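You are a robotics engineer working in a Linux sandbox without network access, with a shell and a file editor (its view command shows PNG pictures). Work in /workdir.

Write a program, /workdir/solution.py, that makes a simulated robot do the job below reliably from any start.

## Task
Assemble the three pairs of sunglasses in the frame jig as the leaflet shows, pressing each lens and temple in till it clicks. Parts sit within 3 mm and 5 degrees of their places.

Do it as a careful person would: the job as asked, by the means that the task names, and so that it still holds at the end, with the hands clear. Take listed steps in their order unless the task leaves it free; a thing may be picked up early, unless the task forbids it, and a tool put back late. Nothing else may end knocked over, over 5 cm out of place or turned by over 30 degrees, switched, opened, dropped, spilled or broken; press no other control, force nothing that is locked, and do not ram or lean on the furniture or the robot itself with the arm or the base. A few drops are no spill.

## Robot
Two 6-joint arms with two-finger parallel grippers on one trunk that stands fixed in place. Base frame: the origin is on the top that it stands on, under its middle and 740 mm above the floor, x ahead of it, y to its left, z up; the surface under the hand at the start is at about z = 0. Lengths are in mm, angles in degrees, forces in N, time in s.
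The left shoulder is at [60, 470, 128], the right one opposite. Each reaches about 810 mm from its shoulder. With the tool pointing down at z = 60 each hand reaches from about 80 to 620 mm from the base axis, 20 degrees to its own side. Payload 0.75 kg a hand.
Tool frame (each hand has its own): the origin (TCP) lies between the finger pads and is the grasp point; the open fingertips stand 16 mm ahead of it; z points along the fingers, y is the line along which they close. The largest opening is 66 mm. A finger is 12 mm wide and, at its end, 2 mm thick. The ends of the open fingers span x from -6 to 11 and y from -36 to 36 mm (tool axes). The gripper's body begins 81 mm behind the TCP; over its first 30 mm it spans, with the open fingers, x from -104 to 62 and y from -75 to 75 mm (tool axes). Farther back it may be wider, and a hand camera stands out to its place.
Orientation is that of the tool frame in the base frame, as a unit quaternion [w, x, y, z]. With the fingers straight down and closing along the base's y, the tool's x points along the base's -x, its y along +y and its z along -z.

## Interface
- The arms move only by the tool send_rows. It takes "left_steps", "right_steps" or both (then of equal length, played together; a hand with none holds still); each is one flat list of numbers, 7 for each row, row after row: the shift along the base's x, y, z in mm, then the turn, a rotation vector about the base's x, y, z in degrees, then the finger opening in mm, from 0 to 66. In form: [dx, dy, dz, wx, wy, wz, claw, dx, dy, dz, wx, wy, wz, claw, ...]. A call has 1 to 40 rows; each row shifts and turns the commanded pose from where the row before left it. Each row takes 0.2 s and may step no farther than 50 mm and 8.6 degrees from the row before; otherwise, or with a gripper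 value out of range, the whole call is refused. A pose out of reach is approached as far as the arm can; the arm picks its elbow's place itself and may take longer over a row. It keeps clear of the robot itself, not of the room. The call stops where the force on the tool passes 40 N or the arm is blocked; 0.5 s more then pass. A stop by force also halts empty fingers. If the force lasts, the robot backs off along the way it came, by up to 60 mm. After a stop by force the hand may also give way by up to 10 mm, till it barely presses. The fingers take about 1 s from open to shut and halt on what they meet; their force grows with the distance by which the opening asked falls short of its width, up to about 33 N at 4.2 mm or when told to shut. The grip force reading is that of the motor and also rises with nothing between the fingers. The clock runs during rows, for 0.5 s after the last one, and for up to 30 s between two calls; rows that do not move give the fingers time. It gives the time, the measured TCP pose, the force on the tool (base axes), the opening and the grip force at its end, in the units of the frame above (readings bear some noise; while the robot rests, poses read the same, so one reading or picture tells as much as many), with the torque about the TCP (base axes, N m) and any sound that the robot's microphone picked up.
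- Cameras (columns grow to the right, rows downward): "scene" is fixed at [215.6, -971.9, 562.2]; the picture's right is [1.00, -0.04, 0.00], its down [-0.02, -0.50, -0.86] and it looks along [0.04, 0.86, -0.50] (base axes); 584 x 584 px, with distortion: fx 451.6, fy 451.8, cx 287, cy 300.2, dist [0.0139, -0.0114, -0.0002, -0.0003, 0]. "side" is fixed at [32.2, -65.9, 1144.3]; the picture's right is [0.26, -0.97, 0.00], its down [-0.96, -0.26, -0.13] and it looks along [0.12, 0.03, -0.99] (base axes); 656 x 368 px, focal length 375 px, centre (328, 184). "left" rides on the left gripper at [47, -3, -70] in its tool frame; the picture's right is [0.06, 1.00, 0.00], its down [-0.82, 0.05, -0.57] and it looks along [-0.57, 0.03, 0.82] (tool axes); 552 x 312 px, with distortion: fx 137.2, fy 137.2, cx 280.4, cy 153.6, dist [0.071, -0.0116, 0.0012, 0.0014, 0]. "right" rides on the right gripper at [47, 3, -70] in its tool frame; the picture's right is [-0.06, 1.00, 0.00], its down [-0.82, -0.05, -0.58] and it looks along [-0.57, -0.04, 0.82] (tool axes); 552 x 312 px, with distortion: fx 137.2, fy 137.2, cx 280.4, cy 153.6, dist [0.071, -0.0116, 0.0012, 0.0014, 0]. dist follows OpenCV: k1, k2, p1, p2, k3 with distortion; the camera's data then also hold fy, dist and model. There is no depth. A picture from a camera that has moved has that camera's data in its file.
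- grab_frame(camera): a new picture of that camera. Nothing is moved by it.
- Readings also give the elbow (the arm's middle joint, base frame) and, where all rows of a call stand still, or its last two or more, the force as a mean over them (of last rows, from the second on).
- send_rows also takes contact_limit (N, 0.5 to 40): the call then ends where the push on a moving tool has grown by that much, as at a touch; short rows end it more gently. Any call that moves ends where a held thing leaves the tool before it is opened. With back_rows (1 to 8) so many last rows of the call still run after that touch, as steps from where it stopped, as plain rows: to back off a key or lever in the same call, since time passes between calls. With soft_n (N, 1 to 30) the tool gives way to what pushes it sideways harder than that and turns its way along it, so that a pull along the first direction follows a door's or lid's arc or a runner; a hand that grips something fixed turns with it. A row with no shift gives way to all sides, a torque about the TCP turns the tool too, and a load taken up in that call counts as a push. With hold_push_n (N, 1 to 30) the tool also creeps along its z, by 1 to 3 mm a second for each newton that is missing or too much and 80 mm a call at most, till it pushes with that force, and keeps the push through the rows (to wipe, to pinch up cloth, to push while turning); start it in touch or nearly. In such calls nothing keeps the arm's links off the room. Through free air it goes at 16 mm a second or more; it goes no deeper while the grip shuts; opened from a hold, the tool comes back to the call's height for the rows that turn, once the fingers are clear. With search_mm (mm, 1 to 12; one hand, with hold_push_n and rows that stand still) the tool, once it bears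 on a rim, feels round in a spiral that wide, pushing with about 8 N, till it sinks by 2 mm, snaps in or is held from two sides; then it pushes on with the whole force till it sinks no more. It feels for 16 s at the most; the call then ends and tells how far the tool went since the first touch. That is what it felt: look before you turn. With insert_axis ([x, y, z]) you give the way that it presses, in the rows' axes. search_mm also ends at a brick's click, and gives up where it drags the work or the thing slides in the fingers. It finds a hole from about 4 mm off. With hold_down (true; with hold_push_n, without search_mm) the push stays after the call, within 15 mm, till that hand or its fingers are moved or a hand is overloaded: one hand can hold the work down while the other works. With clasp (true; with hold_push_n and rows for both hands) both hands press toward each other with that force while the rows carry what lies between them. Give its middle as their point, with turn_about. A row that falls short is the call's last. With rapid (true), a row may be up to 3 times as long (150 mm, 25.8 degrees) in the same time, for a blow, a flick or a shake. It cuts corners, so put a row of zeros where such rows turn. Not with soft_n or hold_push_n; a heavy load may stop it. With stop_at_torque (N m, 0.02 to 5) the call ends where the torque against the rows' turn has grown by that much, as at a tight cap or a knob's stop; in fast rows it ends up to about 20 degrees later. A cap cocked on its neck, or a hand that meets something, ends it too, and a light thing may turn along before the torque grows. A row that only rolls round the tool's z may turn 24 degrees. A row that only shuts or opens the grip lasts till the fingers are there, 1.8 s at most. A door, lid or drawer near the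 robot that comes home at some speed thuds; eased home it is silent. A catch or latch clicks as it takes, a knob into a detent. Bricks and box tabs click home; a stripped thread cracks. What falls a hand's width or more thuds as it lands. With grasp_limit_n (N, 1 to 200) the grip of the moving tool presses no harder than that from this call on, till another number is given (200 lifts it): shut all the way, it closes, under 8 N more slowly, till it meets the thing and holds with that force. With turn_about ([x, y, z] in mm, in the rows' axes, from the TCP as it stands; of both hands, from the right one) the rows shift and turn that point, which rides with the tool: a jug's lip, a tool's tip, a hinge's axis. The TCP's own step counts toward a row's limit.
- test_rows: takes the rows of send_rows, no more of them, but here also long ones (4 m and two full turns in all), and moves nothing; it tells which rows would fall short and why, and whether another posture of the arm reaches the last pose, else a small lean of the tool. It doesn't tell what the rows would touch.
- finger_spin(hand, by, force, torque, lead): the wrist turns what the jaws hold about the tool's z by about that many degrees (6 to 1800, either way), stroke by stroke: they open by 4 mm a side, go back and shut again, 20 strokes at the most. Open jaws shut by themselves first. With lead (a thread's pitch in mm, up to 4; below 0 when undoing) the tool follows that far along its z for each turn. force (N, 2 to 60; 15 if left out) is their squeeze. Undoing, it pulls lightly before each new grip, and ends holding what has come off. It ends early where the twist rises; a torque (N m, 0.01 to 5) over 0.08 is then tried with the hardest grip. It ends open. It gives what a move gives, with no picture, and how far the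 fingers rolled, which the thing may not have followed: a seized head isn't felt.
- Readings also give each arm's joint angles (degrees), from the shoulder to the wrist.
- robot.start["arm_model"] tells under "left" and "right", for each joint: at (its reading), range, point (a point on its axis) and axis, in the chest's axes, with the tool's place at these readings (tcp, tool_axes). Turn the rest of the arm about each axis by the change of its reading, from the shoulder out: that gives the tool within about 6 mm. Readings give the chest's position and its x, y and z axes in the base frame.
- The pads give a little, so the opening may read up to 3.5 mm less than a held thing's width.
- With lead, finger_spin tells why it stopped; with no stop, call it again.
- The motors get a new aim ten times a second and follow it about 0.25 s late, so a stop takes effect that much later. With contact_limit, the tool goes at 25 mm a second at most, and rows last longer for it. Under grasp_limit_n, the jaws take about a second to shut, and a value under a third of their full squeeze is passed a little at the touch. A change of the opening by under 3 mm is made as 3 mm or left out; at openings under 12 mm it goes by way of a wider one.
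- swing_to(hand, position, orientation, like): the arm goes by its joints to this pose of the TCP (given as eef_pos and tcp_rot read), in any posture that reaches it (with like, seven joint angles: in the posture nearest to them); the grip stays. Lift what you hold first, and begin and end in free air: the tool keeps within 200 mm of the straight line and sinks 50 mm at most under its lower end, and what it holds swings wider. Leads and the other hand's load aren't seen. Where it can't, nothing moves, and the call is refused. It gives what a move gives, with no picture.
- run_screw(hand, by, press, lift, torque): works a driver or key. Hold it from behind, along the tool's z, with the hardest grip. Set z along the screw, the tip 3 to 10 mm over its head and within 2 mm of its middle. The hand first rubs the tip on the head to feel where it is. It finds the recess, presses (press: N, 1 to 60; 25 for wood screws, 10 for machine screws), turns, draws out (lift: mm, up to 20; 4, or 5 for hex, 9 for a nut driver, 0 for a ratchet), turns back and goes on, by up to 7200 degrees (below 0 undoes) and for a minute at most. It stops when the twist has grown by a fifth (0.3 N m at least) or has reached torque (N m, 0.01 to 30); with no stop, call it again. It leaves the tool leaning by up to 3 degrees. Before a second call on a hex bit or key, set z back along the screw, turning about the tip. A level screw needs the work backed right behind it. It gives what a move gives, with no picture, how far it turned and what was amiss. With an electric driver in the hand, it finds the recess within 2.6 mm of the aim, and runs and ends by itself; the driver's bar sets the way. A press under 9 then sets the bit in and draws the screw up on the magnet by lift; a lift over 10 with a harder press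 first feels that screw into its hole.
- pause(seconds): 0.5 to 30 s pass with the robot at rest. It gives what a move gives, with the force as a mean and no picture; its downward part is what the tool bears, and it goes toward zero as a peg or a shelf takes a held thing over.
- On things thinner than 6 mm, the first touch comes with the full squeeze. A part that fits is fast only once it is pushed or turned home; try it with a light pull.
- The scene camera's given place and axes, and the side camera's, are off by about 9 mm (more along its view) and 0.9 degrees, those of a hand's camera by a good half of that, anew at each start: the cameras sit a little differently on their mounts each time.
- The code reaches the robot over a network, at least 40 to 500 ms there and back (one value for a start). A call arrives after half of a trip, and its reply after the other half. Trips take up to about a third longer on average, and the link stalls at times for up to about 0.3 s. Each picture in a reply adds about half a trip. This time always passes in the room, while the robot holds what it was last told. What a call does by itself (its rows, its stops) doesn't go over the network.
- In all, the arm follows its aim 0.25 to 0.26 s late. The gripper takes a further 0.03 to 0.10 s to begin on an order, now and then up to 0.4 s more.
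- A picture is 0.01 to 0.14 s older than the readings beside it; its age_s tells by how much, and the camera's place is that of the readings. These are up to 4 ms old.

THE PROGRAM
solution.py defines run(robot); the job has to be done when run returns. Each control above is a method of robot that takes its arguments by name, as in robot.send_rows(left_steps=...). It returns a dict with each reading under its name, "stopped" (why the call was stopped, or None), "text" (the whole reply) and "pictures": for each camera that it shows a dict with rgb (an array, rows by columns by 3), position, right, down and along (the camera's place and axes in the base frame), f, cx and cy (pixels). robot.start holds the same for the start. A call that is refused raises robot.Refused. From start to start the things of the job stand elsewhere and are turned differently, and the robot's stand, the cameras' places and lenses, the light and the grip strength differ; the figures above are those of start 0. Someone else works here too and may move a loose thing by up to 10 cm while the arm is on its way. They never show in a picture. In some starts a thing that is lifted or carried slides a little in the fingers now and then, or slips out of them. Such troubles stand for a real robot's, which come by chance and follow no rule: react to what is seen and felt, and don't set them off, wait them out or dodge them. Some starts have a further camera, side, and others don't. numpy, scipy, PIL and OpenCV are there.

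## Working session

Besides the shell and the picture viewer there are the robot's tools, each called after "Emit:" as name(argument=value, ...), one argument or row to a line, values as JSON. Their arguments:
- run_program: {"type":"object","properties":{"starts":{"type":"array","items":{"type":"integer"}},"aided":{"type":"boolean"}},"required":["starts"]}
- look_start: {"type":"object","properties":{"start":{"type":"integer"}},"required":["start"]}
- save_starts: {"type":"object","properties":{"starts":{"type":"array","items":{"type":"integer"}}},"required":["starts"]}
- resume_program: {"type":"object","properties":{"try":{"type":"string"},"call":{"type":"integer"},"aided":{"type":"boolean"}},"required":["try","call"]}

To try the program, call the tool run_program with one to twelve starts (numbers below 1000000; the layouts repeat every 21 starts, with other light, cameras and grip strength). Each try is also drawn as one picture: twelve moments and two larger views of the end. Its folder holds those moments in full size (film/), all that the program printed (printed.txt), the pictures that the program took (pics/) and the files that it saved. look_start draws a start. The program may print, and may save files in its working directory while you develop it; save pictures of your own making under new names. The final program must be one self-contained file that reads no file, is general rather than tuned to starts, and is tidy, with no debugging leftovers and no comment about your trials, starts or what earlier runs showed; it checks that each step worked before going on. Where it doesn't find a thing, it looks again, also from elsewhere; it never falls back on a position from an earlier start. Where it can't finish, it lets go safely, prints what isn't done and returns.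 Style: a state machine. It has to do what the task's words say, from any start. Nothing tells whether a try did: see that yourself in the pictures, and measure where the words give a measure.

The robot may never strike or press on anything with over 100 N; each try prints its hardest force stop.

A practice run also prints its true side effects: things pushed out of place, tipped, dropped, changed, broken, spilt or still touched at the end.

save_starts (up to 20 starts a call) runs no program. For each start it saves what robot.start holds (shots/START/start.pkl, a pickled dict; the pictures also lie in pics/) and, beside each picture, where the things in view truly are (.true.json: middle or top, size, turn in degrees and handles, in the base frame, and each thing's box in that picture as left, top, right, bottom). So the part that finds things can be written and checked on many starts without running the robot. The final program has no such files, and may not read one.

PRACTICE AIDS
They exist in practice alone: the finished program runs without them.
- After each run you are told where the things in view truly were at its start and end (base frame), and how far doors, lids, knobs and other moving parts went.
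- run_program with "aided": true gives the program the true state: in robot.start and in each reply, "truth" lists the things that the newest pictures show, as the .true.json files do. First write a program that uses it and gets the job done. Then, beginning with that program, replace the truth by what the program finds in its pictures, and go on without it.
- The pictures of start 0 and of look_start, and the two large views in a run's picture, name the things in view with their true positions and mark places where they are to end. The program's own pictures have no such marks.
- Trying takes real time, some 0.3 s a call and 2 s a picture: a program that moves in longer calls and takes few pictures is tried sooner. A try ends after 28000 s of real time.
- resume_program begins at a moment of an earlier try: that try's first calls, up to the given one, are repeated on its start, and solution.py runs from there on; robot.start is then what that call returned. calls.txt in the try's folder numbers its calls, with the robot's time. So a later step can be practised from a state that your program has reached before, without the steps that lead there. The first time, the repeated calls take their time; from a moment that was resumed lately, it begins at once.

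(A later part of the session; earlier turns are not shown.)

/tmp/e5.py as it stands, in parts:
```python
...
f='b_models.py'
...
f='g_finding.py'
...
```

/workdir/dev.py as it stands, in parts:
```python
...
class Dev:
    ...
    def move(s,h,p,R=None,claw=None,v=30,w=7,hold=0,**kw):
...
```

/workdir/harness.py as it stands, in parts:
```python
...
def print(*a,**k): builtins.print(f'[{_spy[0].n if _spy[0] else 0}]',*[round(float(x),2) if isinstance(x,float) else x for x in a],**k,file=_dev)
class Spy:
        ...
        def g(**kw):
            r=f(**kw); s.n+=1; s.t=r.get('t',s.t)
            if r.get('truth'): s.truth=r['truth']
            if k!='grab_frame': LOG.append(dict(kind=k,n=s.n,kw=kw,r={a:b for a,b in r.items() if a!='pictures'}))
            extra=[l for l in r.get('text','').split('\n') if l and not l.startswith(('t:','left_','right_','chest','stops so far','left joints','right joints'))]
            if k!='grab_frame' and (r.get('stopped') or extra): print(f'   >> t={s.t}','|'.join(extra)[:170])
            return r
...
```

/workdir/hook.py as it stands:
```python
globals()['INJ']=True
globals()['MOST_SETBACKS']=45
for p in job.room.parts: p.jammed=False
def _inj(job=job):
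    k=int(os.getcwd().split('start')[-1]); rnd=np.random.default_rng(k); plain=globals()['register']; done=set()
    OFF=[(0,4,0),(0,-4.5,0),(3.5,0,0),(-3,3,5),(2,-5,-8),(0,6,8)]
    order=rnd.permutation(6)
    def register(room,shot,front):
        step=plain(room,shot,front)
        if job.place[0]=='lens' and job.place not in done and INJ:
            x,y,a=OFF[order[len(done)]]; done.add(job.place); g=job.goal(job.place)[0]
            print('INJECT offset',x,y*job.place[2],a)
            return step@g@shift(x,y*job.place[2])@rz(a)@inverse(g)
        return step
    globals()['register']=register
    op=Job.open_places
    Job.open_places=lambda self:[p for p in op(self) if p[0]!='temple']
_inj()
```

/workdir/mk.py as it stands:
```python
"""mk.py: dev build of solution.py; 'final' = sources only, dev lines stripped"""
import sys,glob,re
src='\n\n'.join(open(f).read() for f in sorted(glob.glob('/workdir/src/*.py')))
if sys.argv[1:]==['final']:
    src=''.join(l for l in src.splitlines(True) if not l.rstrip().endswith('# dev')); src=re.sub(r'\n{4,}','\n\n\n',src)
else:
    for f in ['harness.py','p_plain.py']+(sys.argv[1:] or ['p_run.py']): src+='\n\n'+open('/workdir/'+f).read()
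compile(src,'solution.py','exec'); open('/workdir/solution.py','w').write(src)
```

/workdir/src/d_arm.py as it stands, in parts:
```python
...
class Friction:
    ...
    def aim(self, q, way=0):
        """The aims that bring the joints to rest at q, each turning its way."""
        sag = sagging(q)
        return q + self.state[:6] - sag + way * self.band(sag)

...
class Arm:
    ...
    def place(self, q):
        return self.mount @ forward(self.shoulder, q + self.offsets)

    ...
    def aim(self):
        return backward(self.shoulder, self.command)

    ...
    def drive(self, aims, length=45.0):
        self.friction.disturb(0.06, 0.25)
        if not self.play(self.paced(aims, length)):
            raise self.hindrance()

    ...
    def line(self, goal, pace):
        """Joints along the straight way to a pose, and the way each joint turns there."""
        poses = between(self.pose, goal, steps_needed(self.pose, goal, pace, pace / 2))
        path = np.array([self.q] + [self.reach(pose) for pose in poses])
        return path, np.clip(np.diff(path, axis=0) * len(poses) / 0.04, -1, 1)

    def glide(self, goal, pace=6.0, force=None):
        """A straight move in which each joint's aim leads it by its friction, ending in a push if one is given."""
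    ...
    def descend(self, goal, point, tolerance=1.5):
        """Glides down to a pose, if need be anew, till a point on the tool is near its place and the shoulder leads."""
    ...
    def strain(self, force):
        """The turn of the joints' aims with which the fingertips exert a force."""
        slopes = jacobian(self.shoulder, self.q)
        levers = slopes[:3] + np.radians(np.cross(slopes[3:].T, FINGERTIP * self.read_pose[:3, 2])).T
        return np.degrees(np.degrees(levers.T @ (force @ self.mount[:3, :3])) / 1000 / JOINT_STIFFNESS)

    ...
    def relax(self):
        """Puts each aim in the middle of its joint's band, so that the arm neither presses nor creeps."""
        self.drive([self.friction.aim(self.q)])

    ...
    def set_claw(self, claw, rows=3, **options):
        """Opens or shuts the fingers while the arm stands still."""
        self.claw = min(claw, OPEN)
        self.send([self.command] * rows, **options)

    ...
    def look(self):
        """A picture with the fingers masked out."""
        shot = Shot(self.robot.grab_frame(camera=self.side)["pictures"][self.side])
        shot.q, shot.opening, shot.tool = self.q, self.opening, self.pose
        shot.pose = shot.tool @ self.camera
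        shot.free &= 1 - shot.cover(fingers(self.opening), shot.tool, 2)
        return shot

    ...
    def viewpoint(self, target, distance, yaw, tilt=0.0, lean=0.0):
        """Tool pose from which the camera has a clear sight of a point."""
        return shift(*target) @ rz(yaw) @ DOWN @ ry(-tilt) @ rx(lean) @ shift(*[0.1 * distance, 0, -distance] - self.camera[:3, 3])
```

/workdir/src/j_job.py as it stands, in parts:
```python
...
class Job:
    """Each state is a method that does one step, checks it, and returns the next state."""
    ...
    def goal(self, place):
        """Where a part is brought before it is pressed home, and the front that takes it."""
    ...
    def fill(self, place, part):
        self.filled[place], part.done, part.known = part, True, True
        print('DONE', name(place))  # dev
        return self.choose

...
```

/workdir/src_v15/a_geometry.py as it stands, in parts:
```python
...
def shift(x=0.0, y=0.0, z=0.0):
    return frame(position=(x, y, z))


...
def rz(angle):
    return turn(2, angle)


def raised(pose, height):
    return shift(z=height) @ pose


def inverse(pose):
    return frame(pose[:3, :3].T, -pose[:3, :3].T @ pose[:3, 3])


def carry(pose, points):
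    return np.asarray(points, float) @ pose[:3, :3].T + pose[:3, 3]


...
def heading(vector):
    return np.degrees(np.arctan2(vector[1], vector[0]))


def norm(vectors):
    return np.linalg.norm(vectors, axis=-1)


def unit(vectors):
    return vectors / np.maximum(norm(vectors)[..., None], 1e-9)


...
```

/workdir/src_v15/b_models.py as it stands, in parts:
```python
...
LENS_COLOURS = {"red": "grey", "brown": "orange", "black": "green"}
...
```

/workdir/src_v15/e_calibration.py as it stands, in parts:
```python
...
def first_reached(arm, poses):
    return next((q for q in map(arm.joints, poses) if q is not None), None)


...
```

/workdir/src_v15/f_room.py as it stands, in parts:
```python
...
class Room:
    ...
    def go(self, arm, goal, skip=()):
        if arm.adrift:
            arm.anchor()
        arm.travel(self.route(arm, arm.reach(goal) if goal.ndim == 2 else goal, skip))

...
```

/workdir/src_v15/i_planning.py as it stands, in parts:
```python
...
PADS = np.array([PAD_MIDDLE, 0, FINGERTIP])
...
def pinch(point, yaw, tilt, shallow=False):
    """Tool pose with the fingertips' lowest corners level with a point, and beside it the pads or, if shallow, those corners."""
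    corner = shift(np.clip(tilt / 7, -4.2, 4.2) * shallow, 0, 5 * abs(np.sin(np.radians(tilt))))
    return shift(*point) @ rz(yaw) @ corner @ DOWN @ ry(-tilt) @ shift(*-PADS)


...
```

```bash
cd /workdir && cat p_run.py && cat > hook_wipe.py <<'EOF'
globals()['MOST_SETBACKS']=12
def _inj(job=job):
    k=int(os.getcwd().split('start')[-1]); rnd=np.random.default_rng(k); plain=globals()['register']; done={}
    OFF=[(0,4,0),(0,-4,0),(3.5,0,0),(-3,3,5),(1,-5,-5),(0,3,0),(-3.5,0,0),(2,4,0),(0,2.3,0)]
    order=rnd.permutation(len(OFF))
    def register(room,shot,front):
        step=plain(room,shot,front)
        if job.place[0]=='lens' and job.tries[job.place]<2:
            x,y,a=OFF[order[done.setdefault(job.place,len(done))]]; g=job.goal(job.place)[0]
            print('INJECT offset',x,y,a); job.step=step
            return step@g@shift(x,y*job.place[2])@rz(a)@inverse(g)
        job.step=step
        return step
    globals()['register']=register
    op=Job.open_places
    Job.open_places=lambda self:[p for p in op(self) if p[0]!='temple']
    def state(self):
        T={t['name']:t for t in self.robot.truth}; _,c,s=self.place
        l=T[f"{LENS_COLOURS[c]} {['','left','right'][s]}-hand lens"]; f=T[c+' sunglass front']
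        return np.subtract(l['centre'],f['centre'])-[-0.8,34.6*s,0],l['tilt'],l['yaw']
    press=Job.press
    def trial(self):
        room,arm,lens=self.room,self.move.arm,self.move.part
        eye,front=self.goal(self.place); goal=self.step@eye
        held=goal@self.move.grip.held; yaw,tilt=heading(-held[:3,0]),-np.degrees(np.arcsin(held[2,0]))
        force=(3,5)[(k+len(done))%2]
        a=arm.look()
        for n in range(4):
            arm.claw=50
            view=first_reached(arm,[arm.viewpoint(goal[:3,3],118,yaw,t) for t in (0,tilt,10,20)])
            if view is not None: room.go(arm,view)
            b=arm.look(); off,t,y=state(self)
            print('STATE',self.place,n,'shots',a.n if n==0 else 0,b.n,'off',off*[1,self.place[2],1],'tilt',t,'yaw',y,'force',force)
            if t<=2 and norm(off[:2])<2:
                lens.pose=raised(goal,-1); return press(self)
            if n==3 or norm(off[:2])>15: break
            way=unit(off*[1,1,0]); start=goal[:3,3]+off*[1,1,0]+way*[7,13,0]+[0,0,1.0]
            tool=pinch(start,yaw,tilt,True); arm.claw=0
            room.go(arm,raised(tool,25)); arm.set_claw(0,3)
            arm.descend(raised(tool,6),PADS,1.5)
            arm.glide(tool,3,np.array([0,0,-force]))
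            print('   on',carry(arm.pose,PADS)-carry(tool,PADS),arm.reply[arm.side+'_force']); p0=carry(arm.pose,PADS)
            path,ways=arm.line(shift(*-way*(norm(off[:2])+4)+[0,0,-1.5])@arm.pose,1.5)
            aims=[arm.friction.aim(q,w)+arm.strain(np.r_[-0.5*force*way[:2],-force]) for q,w in zip(path,[ways[0],*ways])]
            arm.drive(aims+aims[-1:])
            print('   wiped',carry(arm.pose,PADS)-p0,'way',-way,arm.reply[arm.side+'_force'])
            arm.relax(); arm.glide(raised(arm.pose,28),8)
        print('GIVEUP'); return self.fill(self.place,lens)
    trial.__name__='press'; Job.press=trial
_inj()
EOF
cp hook_wipe.py hook.py && python mk.py && ls snap.txt 2>/dev/null
```

```text
import glob
def snapshot(robot,obj):
    n=LOG[-1]['n'] if LOG else robot.n; a=obj.room.arms
    pickle.dump(dict(n=n,obj=to_plain(obj)),open(f'snap_{n}.pkl','wb'))
    builtins.print(n,robot.t,*a[0].reply['left_eef_pos'],*a[1].reply['right_eef_pos'],file=open('snaps.txt','a'))
def find_snap(robot):
    k=os.getcwd().split('_')[-1]; best=None
    for f in sorted(glob.glob(f'/workdir/runs/*_{k}/snaps.txt')):
        for l in open(f):
            v=list(map(float,l.split())); d=abs(v[1]-robot.start['t'])/3+norm(np.array(v[2:])-(list(robot.start['left_eef_pos'])+list(robot.start['right_eef_pos'])))
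            if best is None or d<=best[0]: best=d,f.replace('snaps.txt',f'snap_{int(v[0])}.pkl')
    return best
def run(robot):
  robot=Spy(robot)
  try:
    if robot.start.get('t',0)<1: job=Job(robot); state=job.prepare
    else:
        d,f=find_snap(robot)
        if os.path.exists('/workdir/snap.txt'): f=open('/workdir/snap.txt').read().strip()
        s=pickle.load(open(f,'rb')); robot.n=s['n']; job=from_plain(s['obj'],robot); print('resume',f,d); state=job.choose
        for p in job.room.parts: p.set_side(p.side)
        for (kind,c,side),p in job.filled.items():
            if kind=='lens': F=job.filled['front',c,0]; F.model=Model(F.model.pieces+[p.model.pieces[0]+[0,side*EYE_CENTRE,LENS_SEAT]])
        for a in job.room.arms: a.note(robot.start)
    if os.path.exists('/workdir/hook.py'): exec(open('/workdir/hook.py').read(),globals(),dict(job=job,robot=robot))
    (globals().get('EXPERIMENT') or job.run)(state)
    builtins.print('filled',len(job.filled),'setbacks',len(job.setbacks),'t',robot.t)
  except Exception: print(traceback.format_exc()); builtins.print('CRASH')
  finally: dump()
```

Emit:
run_program(
  starts=[227,228,229,230,231,232,233,234],
  aided=true,
)

```text
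start 227: the program ran to its end; ended at 949 s after 599 calls; force stops 0; side effects: none; picture: runs/061_start227/film.png
truly, at the start (base frame, mm): black sunglass front middle [270.0, 288.0, 24.0], turned -14.0 degrees; brown sunglass front middle [266.0, 81.0, 24.0], turned 78.0 degrees; red sunglass front middle [448.0, 34.0, 18.0], turned 136.0 degrees; green left-hand lens middle [430.0, -143.0, 25.0], turned -90.0 degrees; green right-hand lens middle [430.0, -217.0, 25.0], turned -90.0 degrees; orange left-hand lens middle [278.0, -143.0, 25.0], turned -90.0 degrees; orange right-hand lens middle [278.0, -217.0, 25.0], turned -90.0 degrees; grey left-hand lens middle [354.0, -143.0, 25.0], turned -90.0 degrees; grey right-hand lens middle [354.0, -217.0, 25.0], turned -90.0 degrees; black left-hand plug-in temple middle [566.0, -265.0, 4.0], turned -139.0 degrees; black right-hand plug-in temple middle [270.0, -449.0, 3.0], turned 65.0 degrees; brown left-hand plug-in temple middle [86.0, -171.0, 4.0], turned -170.0 degrees; brown right-hand plug-in temple middle [210.0, -101.0, 3.0], turned -6.0 degrees; red left-hand plug-in temple middle [572.0, -381.0, 4.0], turned 129.0 degrees; red right-hand plug-in temple middle [503.0, -431.0, 3.0], turned -86.0 degrees; lens rest middle [355.0, -180.0, 12.0], turned -90.0 degrees
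truly, at the end (base frame, mm): black sunglass front middle [275.0, 20.0, 18.0], turned -90.0 degrees; brown sunglass front middle [356.0, 20.0, 18.0], turned -90.0 degrees; red sunglass front middle [435.0, 19.0, 18.0], turned -90.0 degrees; green left-hand lens middle [274.0, 57.0, 17.0], turned -90.0 degrees; green right-hand lens middle [275.0, -15.0, 15.0], turned -89.0 degrees; orange left-hand lens middle [355.0, 55.0, 15.0], turned -90.0 degrees; orange right-hand lens middle [355.0, -14.0, 15.0], turned -90.0 degrees; grey left-hand lens middle [439.0, 53.0, 18.0], turned 167.0 degrees; grey right-hand lens middle [434.0, -15.0, 15.0], turned -91.0 degrees; black left-hand plug-in temple middle [566.0, -265.0, 4.0], turned -139.0 degrees; black right-hand plug-in temple middle [270.0, -449.0, 3.0], turned 65.0 degrees; brown left-hand plug-in temple middle [86.0, -171.0, 4.0], turned -170.0 degrees; brown right-hand plug-in temple middle [210.0, -101.0, 3.0], turned -6.0 degrees; red left-hand plug-in temple middle [572.0, -381.0, 4.0], turned 129.0 degrees; red right-hand plug-in temple middle [503.0, -431.0, 3.0], turned -86.0 degrees; temple holder middle [375.0, -322.0, 17.0], turned -90.0 degrees
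filled 9 setbacks 0 t 949.0

start 228: the program ran to its end; ended at 888 s after 536 calls; force stops 0; side effects: none; picture: runs/061_start228/film.png
truly, at the start (base frame, mm): black sunglass front middle [230.0, 160.0, 21.0], turned -176.0 degrees; brown sunglass front middle [307.0, -10.0, 18.0], turned 48.0 degrees; red sunglass front middle [439.0, 5.0, 22.0], turned -90.0 degrees; green left-hand lens middle [418.0, -204.0, 25.0], turned -90.0 degrees; green right-hand lens middle [419.0, -278.0, 25.0], turned -90.0 degrees; orange left-hand lens middle [266.0, -205.0, 25.0], turned -90.0 degrees; orange right-hand lens middle [267.0, -279.0, 25.0], turned -90.0 degrees; grey left-hand lens middle [342.0, -205.0, 25.0], turned -90.0 degrees; grey right-hand lens middle [343.0, -278.0, 25.0], turned -90.0 degrees; black left-hand plug-in temple middle [354.0, -133.0, 4.0], turned 58.0 degrees; black right-hand plug-in temple middle [517.0, -310.0, 6.0], turned -121.0 degrees; brown left-hand plug-in temple middle [476.0, -108.0, 4.0], turned 138.0 degrees; brown right-hand plug-in temple middle [286.0, -487.0, 3.0], turned 25.0 degrees; red left-hand plug-in temple middle [193.0, -249.0, 4.0], turned -26.0 degrees; red right-hand plug-in temple middle [435.0, -401.0, 3.0], turned -48.0 degrees; temple holder middle [321.0, -387.0, 17.0], turned -93.0 degrees
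truly, at the end (base frame, mm): black sunglass front middle [275.0, -30.0, 18.0], turned -90.0 degrees; brown sunglass front middle [355.0, -31.0, 18.0], turned -90.0 degrees; red sunglass front middle [435.0, -30.0, 18.0], turned -90.0 degrees; green left-hand lens middle [274.0, 5.0, 15.0], turned -90.0 degrees; green right-hand lens middle [274.0, -65.0, 15.0], turned -90.0 degrees; orange left-hand lens middle [354.0, 4.0, 15.0], turned -90.0 degrees; orange right-hand lens middle [354.0, -65.0, 15.0], turned -90.0 degrees; grey left-hand lens middle [434.0, 5.0, 15.0], turned -90.0 degrees; grey right-hand lens middle [434.0, -65.0, 15.0], turned -90.0 degrees; black left-hand plug-in temple middle [354.0, -133.0, 4.0], turned 58.0 degrees; black right-hand plug-in temple middle [517.0, -310.0, 6.0], turned -121.0 degrees; brown left-hand plug-in temple middle [476.0, -108.0, 4.0], turned 138.0 degrees; brown right-hand plug-in temple middle [286.0, -487.0, 3.0], turned 25.0 degrees; red left-hand plug-in temple middle [193.0, -249.0, 4.0], turned -26.0 degrees; red right-hand plug-in temple middle [435.0, -401.0, 3.0], turned -48.0 degrees; temple holder middle [321.0, -387.0, 17.0], turned -93.0 degrees
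filled 9 setbacks 0 t 887.8

start 229: the program ran to its end; ended at 1088 s after 539 calls; force stops 0; side effects: none; picture: runs/061_start229/film.png
truly, at the start (base frame, mm): black sunglass front middle [339.0, 26.0, 18.0], turned -20.0 degrees; brown sunglass front middle [241.0, 214.0, 24.0], turned -115.0 degrees; red sunglass front middle [362.0, 323.0, 11.0], turned 148.0 degrees; green left-hand lens middle [423.0, -133.0, 25.0], turned -85.0 degrees; green right-hand lens middle [430.0, -206.0, 25.0], turned -85.0 degrees; orange left-hand lens middle [272.0, -147.0, 25.0], turned -85.0 degrees; orange right-hand lens middle [278.0, -220.0, 25.0], turned -85.0 degrees; grey left-hand lens middle [347.0, -140.0, 25.0], turned -85.0 degrees; grey right-hand lens middle [354.0, -213.0, 25.0], turned -85.0 degrees; black left-hand plug-in temple middle [528.0, -353.0, 3.0], turned 120.0 degrees; black right-hand plug-in temple middle [148.0, -326.0, 3.0], turned -19.0 degrees; brown left-hand plug-in temple middle [124.0, -302.0, 6.0], turned 180.0 degrees; brown right-hand plug-in temple middle [213.0, -144.0, 6.0], turned -112.0 degrees; red left-hand plug-in temple middle [445.0, -384.0, 6.0], turned 62.0 degrees; red right-hand plug-in temple middle [544.0, -289.0, 3.0], turned 151.0 degrees; cotton mop middle [415.0, 490.0, 9.0], turned -90.0 degrees
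truly, at the end (base frame, mm): black sunglass front middle [275.0, 20.0, 18.0], turned -90.0 degrees; brown sunglass front middle [355.0, 20.0, 18.0], turned -90.0 degrees; red sunglass front middle [435.0, 19.0, 18.0], turned -90.0 degrees; green left-hand lens middle [274.0, 55.0, 15.0], turned -90.0 degrees; green right-hand lens middle [274.0, -15.0, 15.0], turned -89.0 degrees; orange left-hand lens middle [354.0, 55.0, 15.0], turned -90.0 degrees; orange right-hand lens middle [354.0, -15.0, 15.0], turned -90.0 degrees; grey left-hand lens middle [434.0, 54.0, 15.0], turned -90.0 degrees; grey right-hand lens middle [434.0, -15.0, 15.0], turned -90.0 degrees; black left-hand plug-in temple middle [528.0, -353.0, 3.0], turned 120.0 degrees; black right-hand plug-in temple middle [148.0, -326.0, 3.0], turned -19.0 degrees; brown left-hand plug-in temple middle [124.0, -302.0, 6.0], turned 180.0 degrees; brown right-hand plug-in temple middle [213.0, -144.0, 6.0], turned -112.0 degrees; red left-hand plug-in temple middle [445.0, -384.0, 6.0], turned 62.0 degrees; red right-hand plug-in temple middle [544.0, -289.0, 3.0], turned 151.0 degrees; temple holder middle [375.0, -322.0, 17.0], turned -90.0 degrees
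filled 9 setbacks 0 t 1087.3

start 230: the program ran to its end; ended at 907 s after 561 calls; force stops 0; side effects: none; picture: runs/061_start230/film.png
truly, at the start (base frame, mm): black sunglass front middle [189.0, 75.0, 13.0], turned 143.0 degrees; brown sunglass front middle [422.0, 171.0, 11.0], turned -8.0 degrees; red sunglass front middle [460.0, 357.0, 12.0], turned 151.0 degrees; green left-hand lens middle [420.0, -150.0, 25.0], turned -93.0 degrees; green right-hand lens middle [417.0, -223.0, 25.0], turned -93.0 degrees; orange left-hand lens middle [268.0, -142.0, 25.0], turned -93.0 degrees; orange right-hand lens middle [265.0, -216.0, 25.0], turned -93.0 degrees; grey left-hand lens middle [344.0, -146.0, 25.0], turned -93.0 degrees; grey right-hand lens middle [341.0, -219.0, 25.0], turned -93.0 degrees; black left-hand plug-in temple middle [436.0, -405.0, 4.0], turned 68.0 degrees; black right-hand plug-in temple middle [247.0, -297.0, 8.0], turned 134.0 degrees; brown left-hand plug-in temple middle [484.0, -70.0, 4.0], turned 144.0 degrees; brown right-hand plug-in temple middle [553.0, -285.0, 3.0], turned 156.0 degrees; red left-hand plug-in temple middle [271.0, -334.0, 4.0], turned -31.0 degrees; red right-hand plug-in temple middle [198.0, -208.0, 3.0], turned -44.0 degrees; lens rest middle [343.0, -183.0, 12.0], turned -93.0 degrees
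truly, at the end (base frame, mm): black sunglass front middle [275.0, 21.0, 18.0], turned -90.0 degrees; brown sunglass front middle [355.0, 19.0, 18.0], turned -90.0 degrees; red sunglass front middle [435.0, 20.0, 18.0], turned -90.0 degrees; green left-hand lens middle [274.0, 55.0, 15.0], turned -90.0 degrees; green right-hand lens middle [274.0, -14.0, 15.0], turned -91.0 degrees; orange left-hand lens middle [354.0, 54.0, 15.0], turned -90.0 degrees; orange right-hand lens middle [354.0, -15.0, 15.0], turned -90.0 degrees; grey left-hand lens middle [434.0, 54.0, 15.0], turned -90.0 degrees; grey right-hand lens middle [434.0, -15.0, 15.0], turned -90.0 degrees; black left-hand plug-in temple middle [436.0, -405.0, 4.0], turned 68.0 degrees; black right-hand plug-in temple middle [247.0, -297.0, 8.0], turned 134.0 degrees; brown left-hand plug-in temple middle [484.0, -70.0, 4.0], turned 144.0 degrees; brown right-hand plug-in temple middle [553.0, -285.0, 3.0], turned 156.0 degrees; red left-hand plug-in temple middle [271.0, -334.0, 4.0], turned -31.0 degrees; red right-hand plug-in temple middle [198.0, -208.0, 3.0], turned -44.0 degrees; temple holder middle [375.0, -322.0, 17.0], turned -90.0 degrees
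filled 9 setbacks 0 t 906.7

start 231: the program ran to its end; ended at 1035 s after 657 calls; force stops 0; side effects: none; picture: runs/061_start231/film.png
truly, at the start (base frame, mm): black sunglass front middle [256.0, 337.0, 16.0], turned 17.0 degrees; brown sunglass front middle [348.0, -28.0, 22.0], turned 28.0 degrees; red sunglass front middle [319.0, 95.0, 24.0], turned -21.0 degrees; green left-hand lens middle [430.0, -143.0, 25.0], turned -90.0 degrees; green right-hand lens middle [430.0, -217.0, 25.0], turned -90.0 degrees; orange left-hand lens middle [278.0, -143.0, 25.0], turned -90.0 degrees; orange right-hand lens middle [278.0, -217.0, 25.0], turned -90.0 degrees; grey left-hand lens middle [354.0, -143.0, 25.0], turned -90.0 degrees; grey right-hand lens middle [354.0, -217.0, 25.0], turned -90.0 degrees; black left-hand plug-in temple middle [110.0, -263.0, 4.0], turned -69.0 degrees; black right-hand plug-in temple middle [515.0, -427.0, 3.0], turned -87.0 degrees; brown left-hand plug-in temple middle [589.0, -312.0, 4.0], turned -61.0 degrees; brown right-hand plug-in temple middle [192.0, -120.0, 3.0], turned -80.0 degrees; red left-hand plug-in temple middle [267.0, -455.0, 4.0], turned -86.0 degrees; red right-hand plug-in temple middle [486.0, -351.0, 4.0], turned -19.0 degrees; temple holder middle [375.0, -322.0, 17.0], turned -90.0 degrees
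truly, at the end (base frame, mm): black sunglass front middle [276.0, 20.0, 18.0], turned -90.0 degrees; brown sunglass front middle [355.0, 19.0, 18.0], turned -90.0 degrees; red sunglass front middle [435.0, 20.0, 18.0], turned -90.0 degrees; green left-hand lens middle [275.0, 55.0, 15.0], turned -90.0 degrees; green right-hand lens middle [275.0, -14.0, 15.0], turned -90.0 degrees; orange left-hand lens middle [354.0, 54.0, 15.0], turned -90.0 degrees; orange right-hand lens middle [355.0, -15.0, 15.0], turned -90.0 degrees; grey left-hand lens middle [434.0, 55.0, 15.0], turned -90.0 degrees; grey right-hand lens middle [434.0, -15.0, 15.0], turned -90.0 degrees; black left-hand plug-in temple middle [110.0, -263.0, 4.0], turned -69.0 degrees; black right-hand plug-in temple middle [515.0, -427.0, 3.0], turned -87.0 degrees; brown left-hand plug-in temple middle [589.0, -312.0, 4.0], turned -61.0 degrees; brown right-hand plug-in temple middle [192.0, -120.0, 3.0], turned -80.0 degrees; red left-hand plug-in temple middle [267.0, -455.0, 4.0], turned -86.0 degrees; red right-hand plug-in temple middle [486.0, -351.0, 4.0], turned -19.0 degrees; temple holder middle [375.0, -322.0, 17.0], turned -90.0 degrees
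filled 9 setbacks 1 t 1034.5

start 232: the program ran to its end; ended at 981 s after 621 calls; force stops 0; side effects: none; picture: runs/061_start232/film.png
truly, at the start (base frame, mm): black sunglass front middle [201.0, 43.0, 6.0], turned -98.0 degrees; brown sunglass front middle [230.0, 237.0, 10.0], turned 113.0 degrees; red sunglass front middle [322.0, 81.0, 21.0], turned -89.0 degrees; green left-hand lens middle [430.0, -193.0, 25.0], turned -90.0 degrees; green right-hand lens middle [430.0, -267.0, 25.0], turned -90.0 degrees; orange left-hand lens middle [278.0, -193.0, 25.0], turned -90.0 degrees; orange right-hand lens middle [278.0, -267.0, 25.0], turned -90.0 degrees; grey left-hand lens middle [354.0, -193.0, 25.0], turned -90.0 degrees; grey right-hand lens middle [354.0, -267.0, 25.0], turned -90.0 degrees; black left-hand plug-in temple middle [289.0, -459.0, 4.0], turned 37.0 degrees; black right-hand plug-in temple middle [606.0, -361.0, 3.0], turned 133.0 degrees; brown left-hand plug-in temple middle [220.0, -390.0, 4.0], turned 110.0 degrees; brown right-hand plug-in temple middle [283.0, -482.0, 2.0], turned -93.0 degrees; red left-hand plug-in temple middle [231.0, -100.0, 7.0], turned -68.0 degrees; red right-hand plug-in temple middle [94.0, -134.0, 3.0], turned -56.0 degrees; cotton mop middle [415.0, 440.0, 9.0], turned -90.0 degrees
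truly, at the end (base frame, mm): black sunglass front middle [275.0, -31.0, 18.0], turned -90.0 degrees; brown sunglass front middle [355.0, -30.0, 18.0], turned -90.0 degrees; red sunglass front middle [435.0, -30.0, 18.0], turned -90.0 degrees; green left-hand lens middle [274.0, 4.0, 15.0], turned -90.0 degrees; green right-hand lens middle [274.0, -65.0, 15.0], turned -90.0 degrees; orange left-hand lens middle [354.0, 5.0, 15.0], turned -90.0 degrees; orange right-hand lens middle [354.0, -65.0, 15.0], turned -90.0 degrees; grey left-hand lens middle [435.0, 5.0, 15.0], turned -91.0 degrees; grey right-hand lens middle [434.0, -64.0, 15.0], turned -90.0 degrees; black left-hand plug-in temple middle [289.0, -459.0, 4.0], turned 37.0 degrees; black right-hand plug-in temple middle [606.0, -361.0, 3.0], turned 133.0 degrees; brown left-hand plug-in temple middle [220.0, -390.0, 4.0], turned 110.0 degrees; brown right-hand plug-in temple middle [283.0, -482.0, 2.0], turned -93.0 degrees; red left-hand plug-in temple middle [231.0, -100.0, 7.0], turned -68.0 degrees; red right-hand plug-in temple middle [94.0, -134.0, 3.0], turned -56.0 degrees; temple holder middle [375.0, -372.0, 17.0], turned -90.0 degrees
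filled 9 setbacks 2 t 981.0

start 233: the program ran to its end; ended at 969 s after 595 calls; force stops 0; side effects: none; picture: runs/061_start233/film.png
truly, at the start (base frame, mm): black sunglass front middle [339.0, 246.0, 24.0], turned 82.0 degrees; brown sunglass front middle [469.0, 316.0, 16.0], turned 171.0 degrees; red sunglass front middle [376.0, -41.0, 23.0], turned -165.0 degrees; green left-hand lens middle [430.0, -143.0, 25.0], turned -90.0 degrees; green right-hand lens middle [430.0, -217.0, 25.0], turned -90.0 degrees; orange left-hand lens middle [278.0, -143.0, 25.0], turned -90.0 degrees; orange right-hand lens middle [278.0, -217.0, 25.0], turned -90.0 degrees; grey left-hand lens middle [354.0, -143.0, 25.0], turned -90.0 degrees; grey right-hand lens middle [354.0, -217.0, 25.0], turned -90.0 degrees; black left-hand plug-in temple middle [352.0, -419.0, 3.0], turned 145.0 degrees; black right-hand plug-in temple middle [311.0, -377.0, 3.0], turned -112.0 degrees; brown left-hand plug-in temple middle [515.0, -276.0, 4.0], turned -60.0 degrees; brown right-hand plug-in temple middle [222.0, -85.0, 3.0], turned 177.0 degrees; red left-hand plug-in temple middle [609.0, -347.0, 4.0], turned -68.0 degrees; red right-hand plug-in temple middle [164.0, -319.0, 3.0], turned -150.0 degrees; lens rest middle [355.0, -180.0, 12.0], turned -90.0 degrees
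truly, at the end (base frame, mm): black sunglass front middle [275.0, 19.0, 18.0], turned -90.0 degrees; brown sunglass front middle [355.0, 20.0, 18.0], turned -90.0 degrees; red sunglass front middle [435.0, 20.0, 18.0], turned -90.0 degrees; green left-hand lens middle [274.0, 54.0, 15.0], turned -90.0 degrees; green right-hand lens middle [274.0, -15.0, 15.0], turned -90.0 degrees; orange left-hand lens middle [354.0, 55.0, 15.0], turned -90.0 degrees; orange right-hand lens middle [354.0, -15.0, 15.0], turned -90.0 degrees; grey left-hand lens middle [434.0, 55.0, 15.0], turned -90.0 degrees; grey right-hand lens middle [434.0, -15.0, 15.0], turned -90.0 degrees; black left-hand plug-in temple middle [352.0, -419.0, 3.0], turned 145.0 degrees; black right-hand plug-in temple middle [311.0, -377.0, 3.0], turned -112.0 degrees; brown left-hand plug-in temple middle [515.0, -276.0, 4.0], turned -60.0 degrees; brown right-hand plug-in temple middle [222.0, -85.0, 3.0], turned 177.0 degrees; red left-hand plug-in temple middle [609.0, -347.0, 4.0], turned -68.0 degrees; red right-hand plug-in temple middle [164.0, -319.0, 3.0], turned -150.0 degrees; temple holder middle [375.0, -322.0, 17.0], turned -90.0 degrees
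filled 9 setbacks 0 t 969.4

start 234: the program ran to its end; ended at 1075 s after 636 calls; force stops 0; side effects: none; picture: runs/061_start234/film.png
truly, at the start (base frame, mm): black sunglass front middle [311.0, -18.0, 18.0], turned 175.0 degrees; brown sunglass front middle [328.0, 274.0, 23.0], turned -180.0 degrees; red sunglass front middle [293.0, 81.0, 24.0], turned 179.0 degrees; green left-hand lens middle [397.0, -138.0, 25.0], turned -85.0 degrees; green right-hand lens middle [404.0, -211.0, 25.0], turned -85.0 degrees; orange left-hand lens middle [246.0, -151.0, 25.0], turned -85.0 degrees; orange right-hand lens middle [252.0, -225.0, 25.0], turned -85.0 degrees; grey left-hand lens middle [322.0, -145.0, 25.0], turned -85.0 degrees; grey right-hand lens middle [328.0, -218.0, 25.0], turned -85.0 degrees; black left-hand plug-in temple middle [156.0, -301.0, 4.0], turned 64.0 degrees; black right-hand plug-in temple middle [413.0, -449.0, 3.0], turned 115.0 degrees; brown left-hand plug-in temple middle [552.0, -243.0, 4.0], turned -117.0 degrees; brown right-hand plug-in temple middle [393.0, -455.0, 12.0], turned 124.0 degrees; red left-hand plug-in temple middle [585.0, -316.0, 4.0], turned -30.0 degrees; red right-hand plug-in temple middle [552.0, -385.0, 3.0], turned 179.0 degrees; cotton mop middle [415.0, 490.0, 9.0], turned -90.0 degrees
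truly, at the end (base frame, mm): black sunglass front middle [276.0, 20.0, 18.0], turned -90.0 degrees; brown sunglass front middle [355.0, 19.0, 18.0], turned -90.0 degrees; red sunglass front middle [436.0, 20.0, 18.0], turned -90.0 degrees; green left-hand lens middle [275.0, 54.0, 15.0], turned -90.0 degrees; green right-hand lens middle [275.0, -15.0, 15.0], turned -90.0 degrees; orange left-hand lens middle [354.0, 54.0, 15.0], turned -90.0 degrees; orange right-hand lens middle [354.0, -15.0, 15.0], turned -90.0 degrees; grey left-hand lens middle [435.0, 55.0, 15.0], turned -90.0 degrees; grey right-hand lens middle [435.0, -14.0, 15.0], turned -90.0 degrees; black left-hand plug-in temple middle [156.0, -301.0, 4.0], turned 64.0 degrees; black right-hand plug-in temple middle [413.0, -449.0, 3.0], turned 115.0 degrees; brown left-hand plug-in temple middle [552.0, -243.0, 4.0], turned -117.0 degrees; brown right-hand plug-in temple middle [393.0, -455.0, 12.0], turned 124.0 degrees; red left-hand plug-in temple middle [585.0, -316.0, 4.0], turned -30.0 degrees; red right-hand plug-in temple middle [552.0, -385.0, 3.0], turned 179.0 degrees; temple holder middle [375.0, -322.0, 17.0], turned -90.0 degrees
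filled 9 setbacks 0 t 1075.3
```

```bash
cd /workdir; ls; ls runs | tail -10; wc -l src/*; cat hook_wipe.py
```

```text
G.pkl
__pycache__
al_005_start20.pkl
al_005_start5.pkl
ba.py
cal.pkl
dev.py
dry.py
e10.py
e11.py
e12.py
e13.py
e14.py
e15.py
e16.py
e17.py
e18.py
e19.py
e20.py
e21.py
e22.py
e23.py
e24.py
e25.py
ed.py
final_058.py
fing.pkl
fing1.py
fing2.py
fing3.py
fing4.py
fing80.pkl
fingx.pkl
front.pkl
geo.py
harness.py
hook.py
hook_inj.py
hook_rub.py
hook_temples.py
hook_wipe.py
inj.py
jig3.py
jigmap.pkl
jigmap.py
jigmap2.py
kin1.py
lens.pkl
lib.py
m_front.py
m_lens.py
m_temple.py
m_temple2.py
mk.py
p1.py
p10.py
p2.py
p3.py
p4.py
p5.py
p6.py
p7.py
p8.py
p9.py
p_common.py
p_exp.py
p_ins.py
p_plain.py
p_run.py
pics
plug.py
rng.sh
runs
sb.sh
shots
solution.py
src
src_v10
src_v11
src_v12
src_v13
src_v14
src_v15
src_v5
src_v6
src_v7
src_v8
src_v9
start0
t1.py
t10.py
t11.py
t12.py
t13.py
t14.py
t15.py
t16.py
t17.py
t18.py
t19.py
t2.py
t20.py
t21.py
t22.py
t23.py
t24.py
t25.py
t26.py
t27.py
t28.py
t29.py
t3.py
t30.py
t31.py
t32.py
t33.py
t34.py
t35.py
t36.py
t37.py
t38.py
t39.py
t4.py
t40.py
t41.py
t42.py
t43.py
t44.py
t45.py
t46.py
t47.py
t48.py
t49.py
t5.py
t50.py
t51.py
t52.py
t53.py
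t54.py
t55.py
t56.py
t57.py
t6.py
t60.py
t61.py
t62.py
t63.py
t64.py
t65.py
t66.py
t67.py
t68.py
t69.py
t7.py
t70.py
t71.py
t72.py
t73.py
t74.py
t75.py
t76.py
t77.py
t78.py
t79.py
t8.py
t80.py
t81.py
t82.py
t83.py
t84.py
t85.py
t86.py
t87.py
t88.py
t89.py
t9.py
t90.py
t91.py
t92.py
t93.py
t94.py
t95.py
t96.py
t97.py
temple.pkl
temple2.pkl
util.py
v
views.pkl
060_start225
060_start226
061_start227
061_start228
061_start229
061_start230
061_start231
061_start232
061_start233
061_start234
   140 src/a_geometry.py
   151 src/b_models.py
   298 src/c_vision.py
   311 src/d_arm.py
    91 src/e_calibration.py
   186 src/f_room.py
   234 src/g_finding.py
   103 src/h_handling.py
   227 src/i_planning.py
   527 src/j_job.py
  2268 total
globals()['MOST_SETBACKS']=12
def _inj(job=job):
    k=int(os.getcwd().split('start')[-1]); rnd=np.random.default_rng(k); plain=globals()['register']; done={}
    OFF=[(0,4,0),(0,-4,0),(3.5,0,0),(-3,3,5),(1,-5,-5),(0,3,0),(-3.5,0,0),(2,4,0),(0,2.3,0)]
    order=rnd.permutation(len(OFF))
    def register(room,shot,front):
        step=plain(room,shot,front)
        if job.place[0]=='lens' and job.tries[job.place]<2:
            x,y,a=OFF[order[done.setdefault(job.place,len(done))]]; g=job.goal(job.place)[0]
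            print('INJECT offset',x,y,a); job.step=step
            return step@g@shift(x,y*job.place[2])@rz(a)@inverse(g)
        job.step=step
        return step
    globals()['register']=register
    op=Job.open_places
    Job.open_places=lambda self:[p for p in op(self) if p[0]!='temple']
    def state(self):
        T={t['name']:t for t in self.robot.truth}; _,c,s=self.place
        l=T[f"{LENS_COLOURS[c]} {['','left','right'][s]}-hand lens"]; f=T[c+' sunglass front']
        return np.subtract(l['centre'],f['centre'])-[-0.8,34.6*s,0],l['tilt'],l['yaw']
    press=Job.press
    def trial(self):
        room,arm,lens=self.room,self.move.arm,self.move.part
        eye,front=self.goal(self.place); goal=self.step@eye
        held=goal@self.move.grip.held; yaw,tilt=heading(-held[:3,0]),-np.degrees(np.arcsin(held[2,0]))
        force=(3,5)[(k+len(done))%2]
        a=arm.look()
        for n in range(4):
            arm.claw=50
            view=first_reached(arm,[arm.viewpoint(goal[:3,3],118,yaw,t) for t in (0,tilt,10,20)])
            if view is not None: room.go(arm,view)
            b=arm.look(); off,t,y=state(self)
            print('STATE',self.place,n,'shots',a.n if n==0 else 0,b.n,'off',off*[1,self.place[2],1],'tilt',t,'yaw',y,'force',force)
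            if t<=2 and norm(off[:2])<2:
                lens.pose=raised(goal,-1); return press(self)
            if n==3 or norm(off[:2])>15: break
            way=unit(off*[1,1,0]); start=goal[:3,3]+off*[1,1,0]+way*[7,13,0]+[0,0,1.0]
            tool=pinch(start,yaw,tilt,True); arm.claw=0
            room.go(arm,raised(tool,25)); arm.set_claw(0,3)
            arm.descend(raised(tool,6),PADS,1.5)
            arm.glide(tool,3,np.array([0,0,-force]))
            print('   on',carry(arm.pose,PADS)-carry(tool,PADS),arm.reply[arm.side+'_force']); p0=carry(arm.pose,PADS)
            path,ways=arm.line(shift(*-way*(norm(off[:2])+4)+[0,0,-1.5])@arm.pose,1.5)
            aims=[arm.friction.aim(q,w)+arm.strain(np.r_[-0.5*force*way[:2],-force]) for q,w in zip(path,[ways[0],*ways])]
            arm.drive(aims+aims[-1:])
            print('   wiped',carry(arm.pose,PADS)-p0,'way',-way,arm.reply[arm.side+'_force'])
            arm.relax(); arm.glide(raised(arm.pose,28),8)
        print('GIVEUP'); return self.fill(self.place,lens)
    trial.__name__='press'; Job.press=trial
_inj()
```

```bash
cd /workdir; grep -h -E "INJECT|STATE|wiped|GIVEUP| on " runs/061_start227/dev.txt | cut -c1-200 | head -70
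```

```text
[286] INJECT offset -3 3 5
[304] STATE ('lens', 'red', 1) 0 shots 302 304 off [-2.2  4.4  0. ] tilt 10 yaw -85.0 force 3
[308]    on [0.81 0.32 2.98] [-0.6, -2.3, 10.4]
[309]    wiped [ 13.82 -15.86  -3.32] way [ 0.45 -0.89 -0.  ] [12.1, 14.0, 0.3]
[313] STATE ('lens', 'red', 1) 1 shots 0 313 off [-2.2  4.4  0. ] tilt 10 yaw -86.0 force 3
[317]    on [1.14 1.34 2.99] [7.6, 6.2, 13.8]
[318]    wiped [ 12.84 -15.45  -3.06] way [ 0.45 -0.89 -0.  ] [11.2, 13.0, -0.2]
[322] STATE ('lens', 'red', 1) 2 shots 0 322 off [-1.2  4.4  0. ] tilt 10 yaw -86.0 force 3
[326]    on [1.01 0.48 2.91] [6.0, 6.3, 11.2]
[327]    wiped [  9.24 -15.8   -2.83] way [ 0.26 -0.96 -0.  ] [12.0, 13.9, 0.5]
[331] STATE ('lens', 'red', 1) 3 shots 0 331 off [-1.2  4.4  0. ] tilt 10 yaw -88.0 force 3
[331] GIVEUP
[346] INJECT offset 1 -5 -5
[362] STATE ('lens', 'brown', 1) 0 shots 360 362 off [-0.2 -3.6  0. ] tilt 8 yaw -90.0 force 5
[366]    on [0.53 0.44 2.09] [3.0, 2.1, 10.5]
[367]    wiped [-5.82  9.07 -3.11] way [ 0.06  1.   -0.  ] [-6.8, -13.5, 5.9]
[371] STATE ('lens', 'brown', 1) 1 shots 0 371 off [-0.2 -0.6 -1. ] tilt 0 yaw -90.0 force 5
[396] INJECT offset 0 3 0
[418] STATE ('lens', 'black', 1) 0 shots 416 418 off [-0.2  2.4  0. ] tilt 5 yaw -90.0 force 3
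[422]    on [0.34 0.1  1.16] [1.5, 4.4, 11.3]
[423]    wiped [ 3.03 -9.27 -1.2 ] way [ 0.08 -1.   -0.  ] [5.0, 15.7, 1.8]
[427] STATE ('lens', 'black', 1) 1 shots 0 427 off [-0.2  2.4 -1. ] tilt 8 yaw -90.0 force 3
[431]    on [0.62 0.18 1.44] [-0.5, -1.8, 8.6]
[432]    wiped [ 3.16 -9.98 -1.43] way [ 0.08 -1.    0.  ] [6.0, 14.5, 1.3]
[436] STATE ('lens', 'black', 1) 2 shots 0 436 off [-0.2  3.4 -1. ] tilt 8 yaw -90.0 force 3
[442]    on [ 0.06 -0.08  1.63] [2.4, 4.5, 11.2]
[443]    wiped [  2.12 -10.96  -1.92] way [ 0.06 -1.    0.  ] [5.0, 14.1, -0.1]
[447] STATE ('lens', 'black', 1) 3 shots 0 447 off [-0.2  3.4 -1. ] tilt 8 yaw -90.0 force 3
[447] GIVEUP
[463] INJECT offset 0 4 0
[475] INJECT offset 0 4 0
[489] STATE ('lens', 'red', -1) 0 shots 487 489 off [-0.2  3.4  0. ] tilt 11 yaw -89.0 force 5
[493]    on [0.16 0.64 2.68] [1.9, 1.7, 11.6]
[494]    wiped [-5.97 10.67 -3.12] way [ 0.06  1.   -0.  ] [-8.3, -13.5, 4.4]
[498] STATE ('lens', 'red', -1) 1 shots 0 498 off [-0.2  0.4 -1. ] tilt 0 yaw -92.0 force 5
[527] INJECT offset 2 4 0
[541] STATE ('lens', 'brown', -1) 0 shots 539 541 off [-0.2  2.4  0. ] tilt 5 yaw -88.0 force 3
[545]    on [-0.07  0.37  4.  ] [4.3, 4.2, 16.9]
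[546]    wiped [-2.72  9.47 -3.19] way [ 0.08  1.   -0.  ] [-7.0, -13.8, 2.3]
[550] STATE ('lens', 'brown', -1) 1 shots 0 550 off [-0.2  0.4 -1. ] tilt 0 yaw -91.0 force 3
[576] INJECT offset 0 2.3 0
[588] STATE ('lens', 'black', -1) 0 shots 586 588 off [-0.2  0.4 -1. ] tilt 0 yaw -89.0 force 5
```

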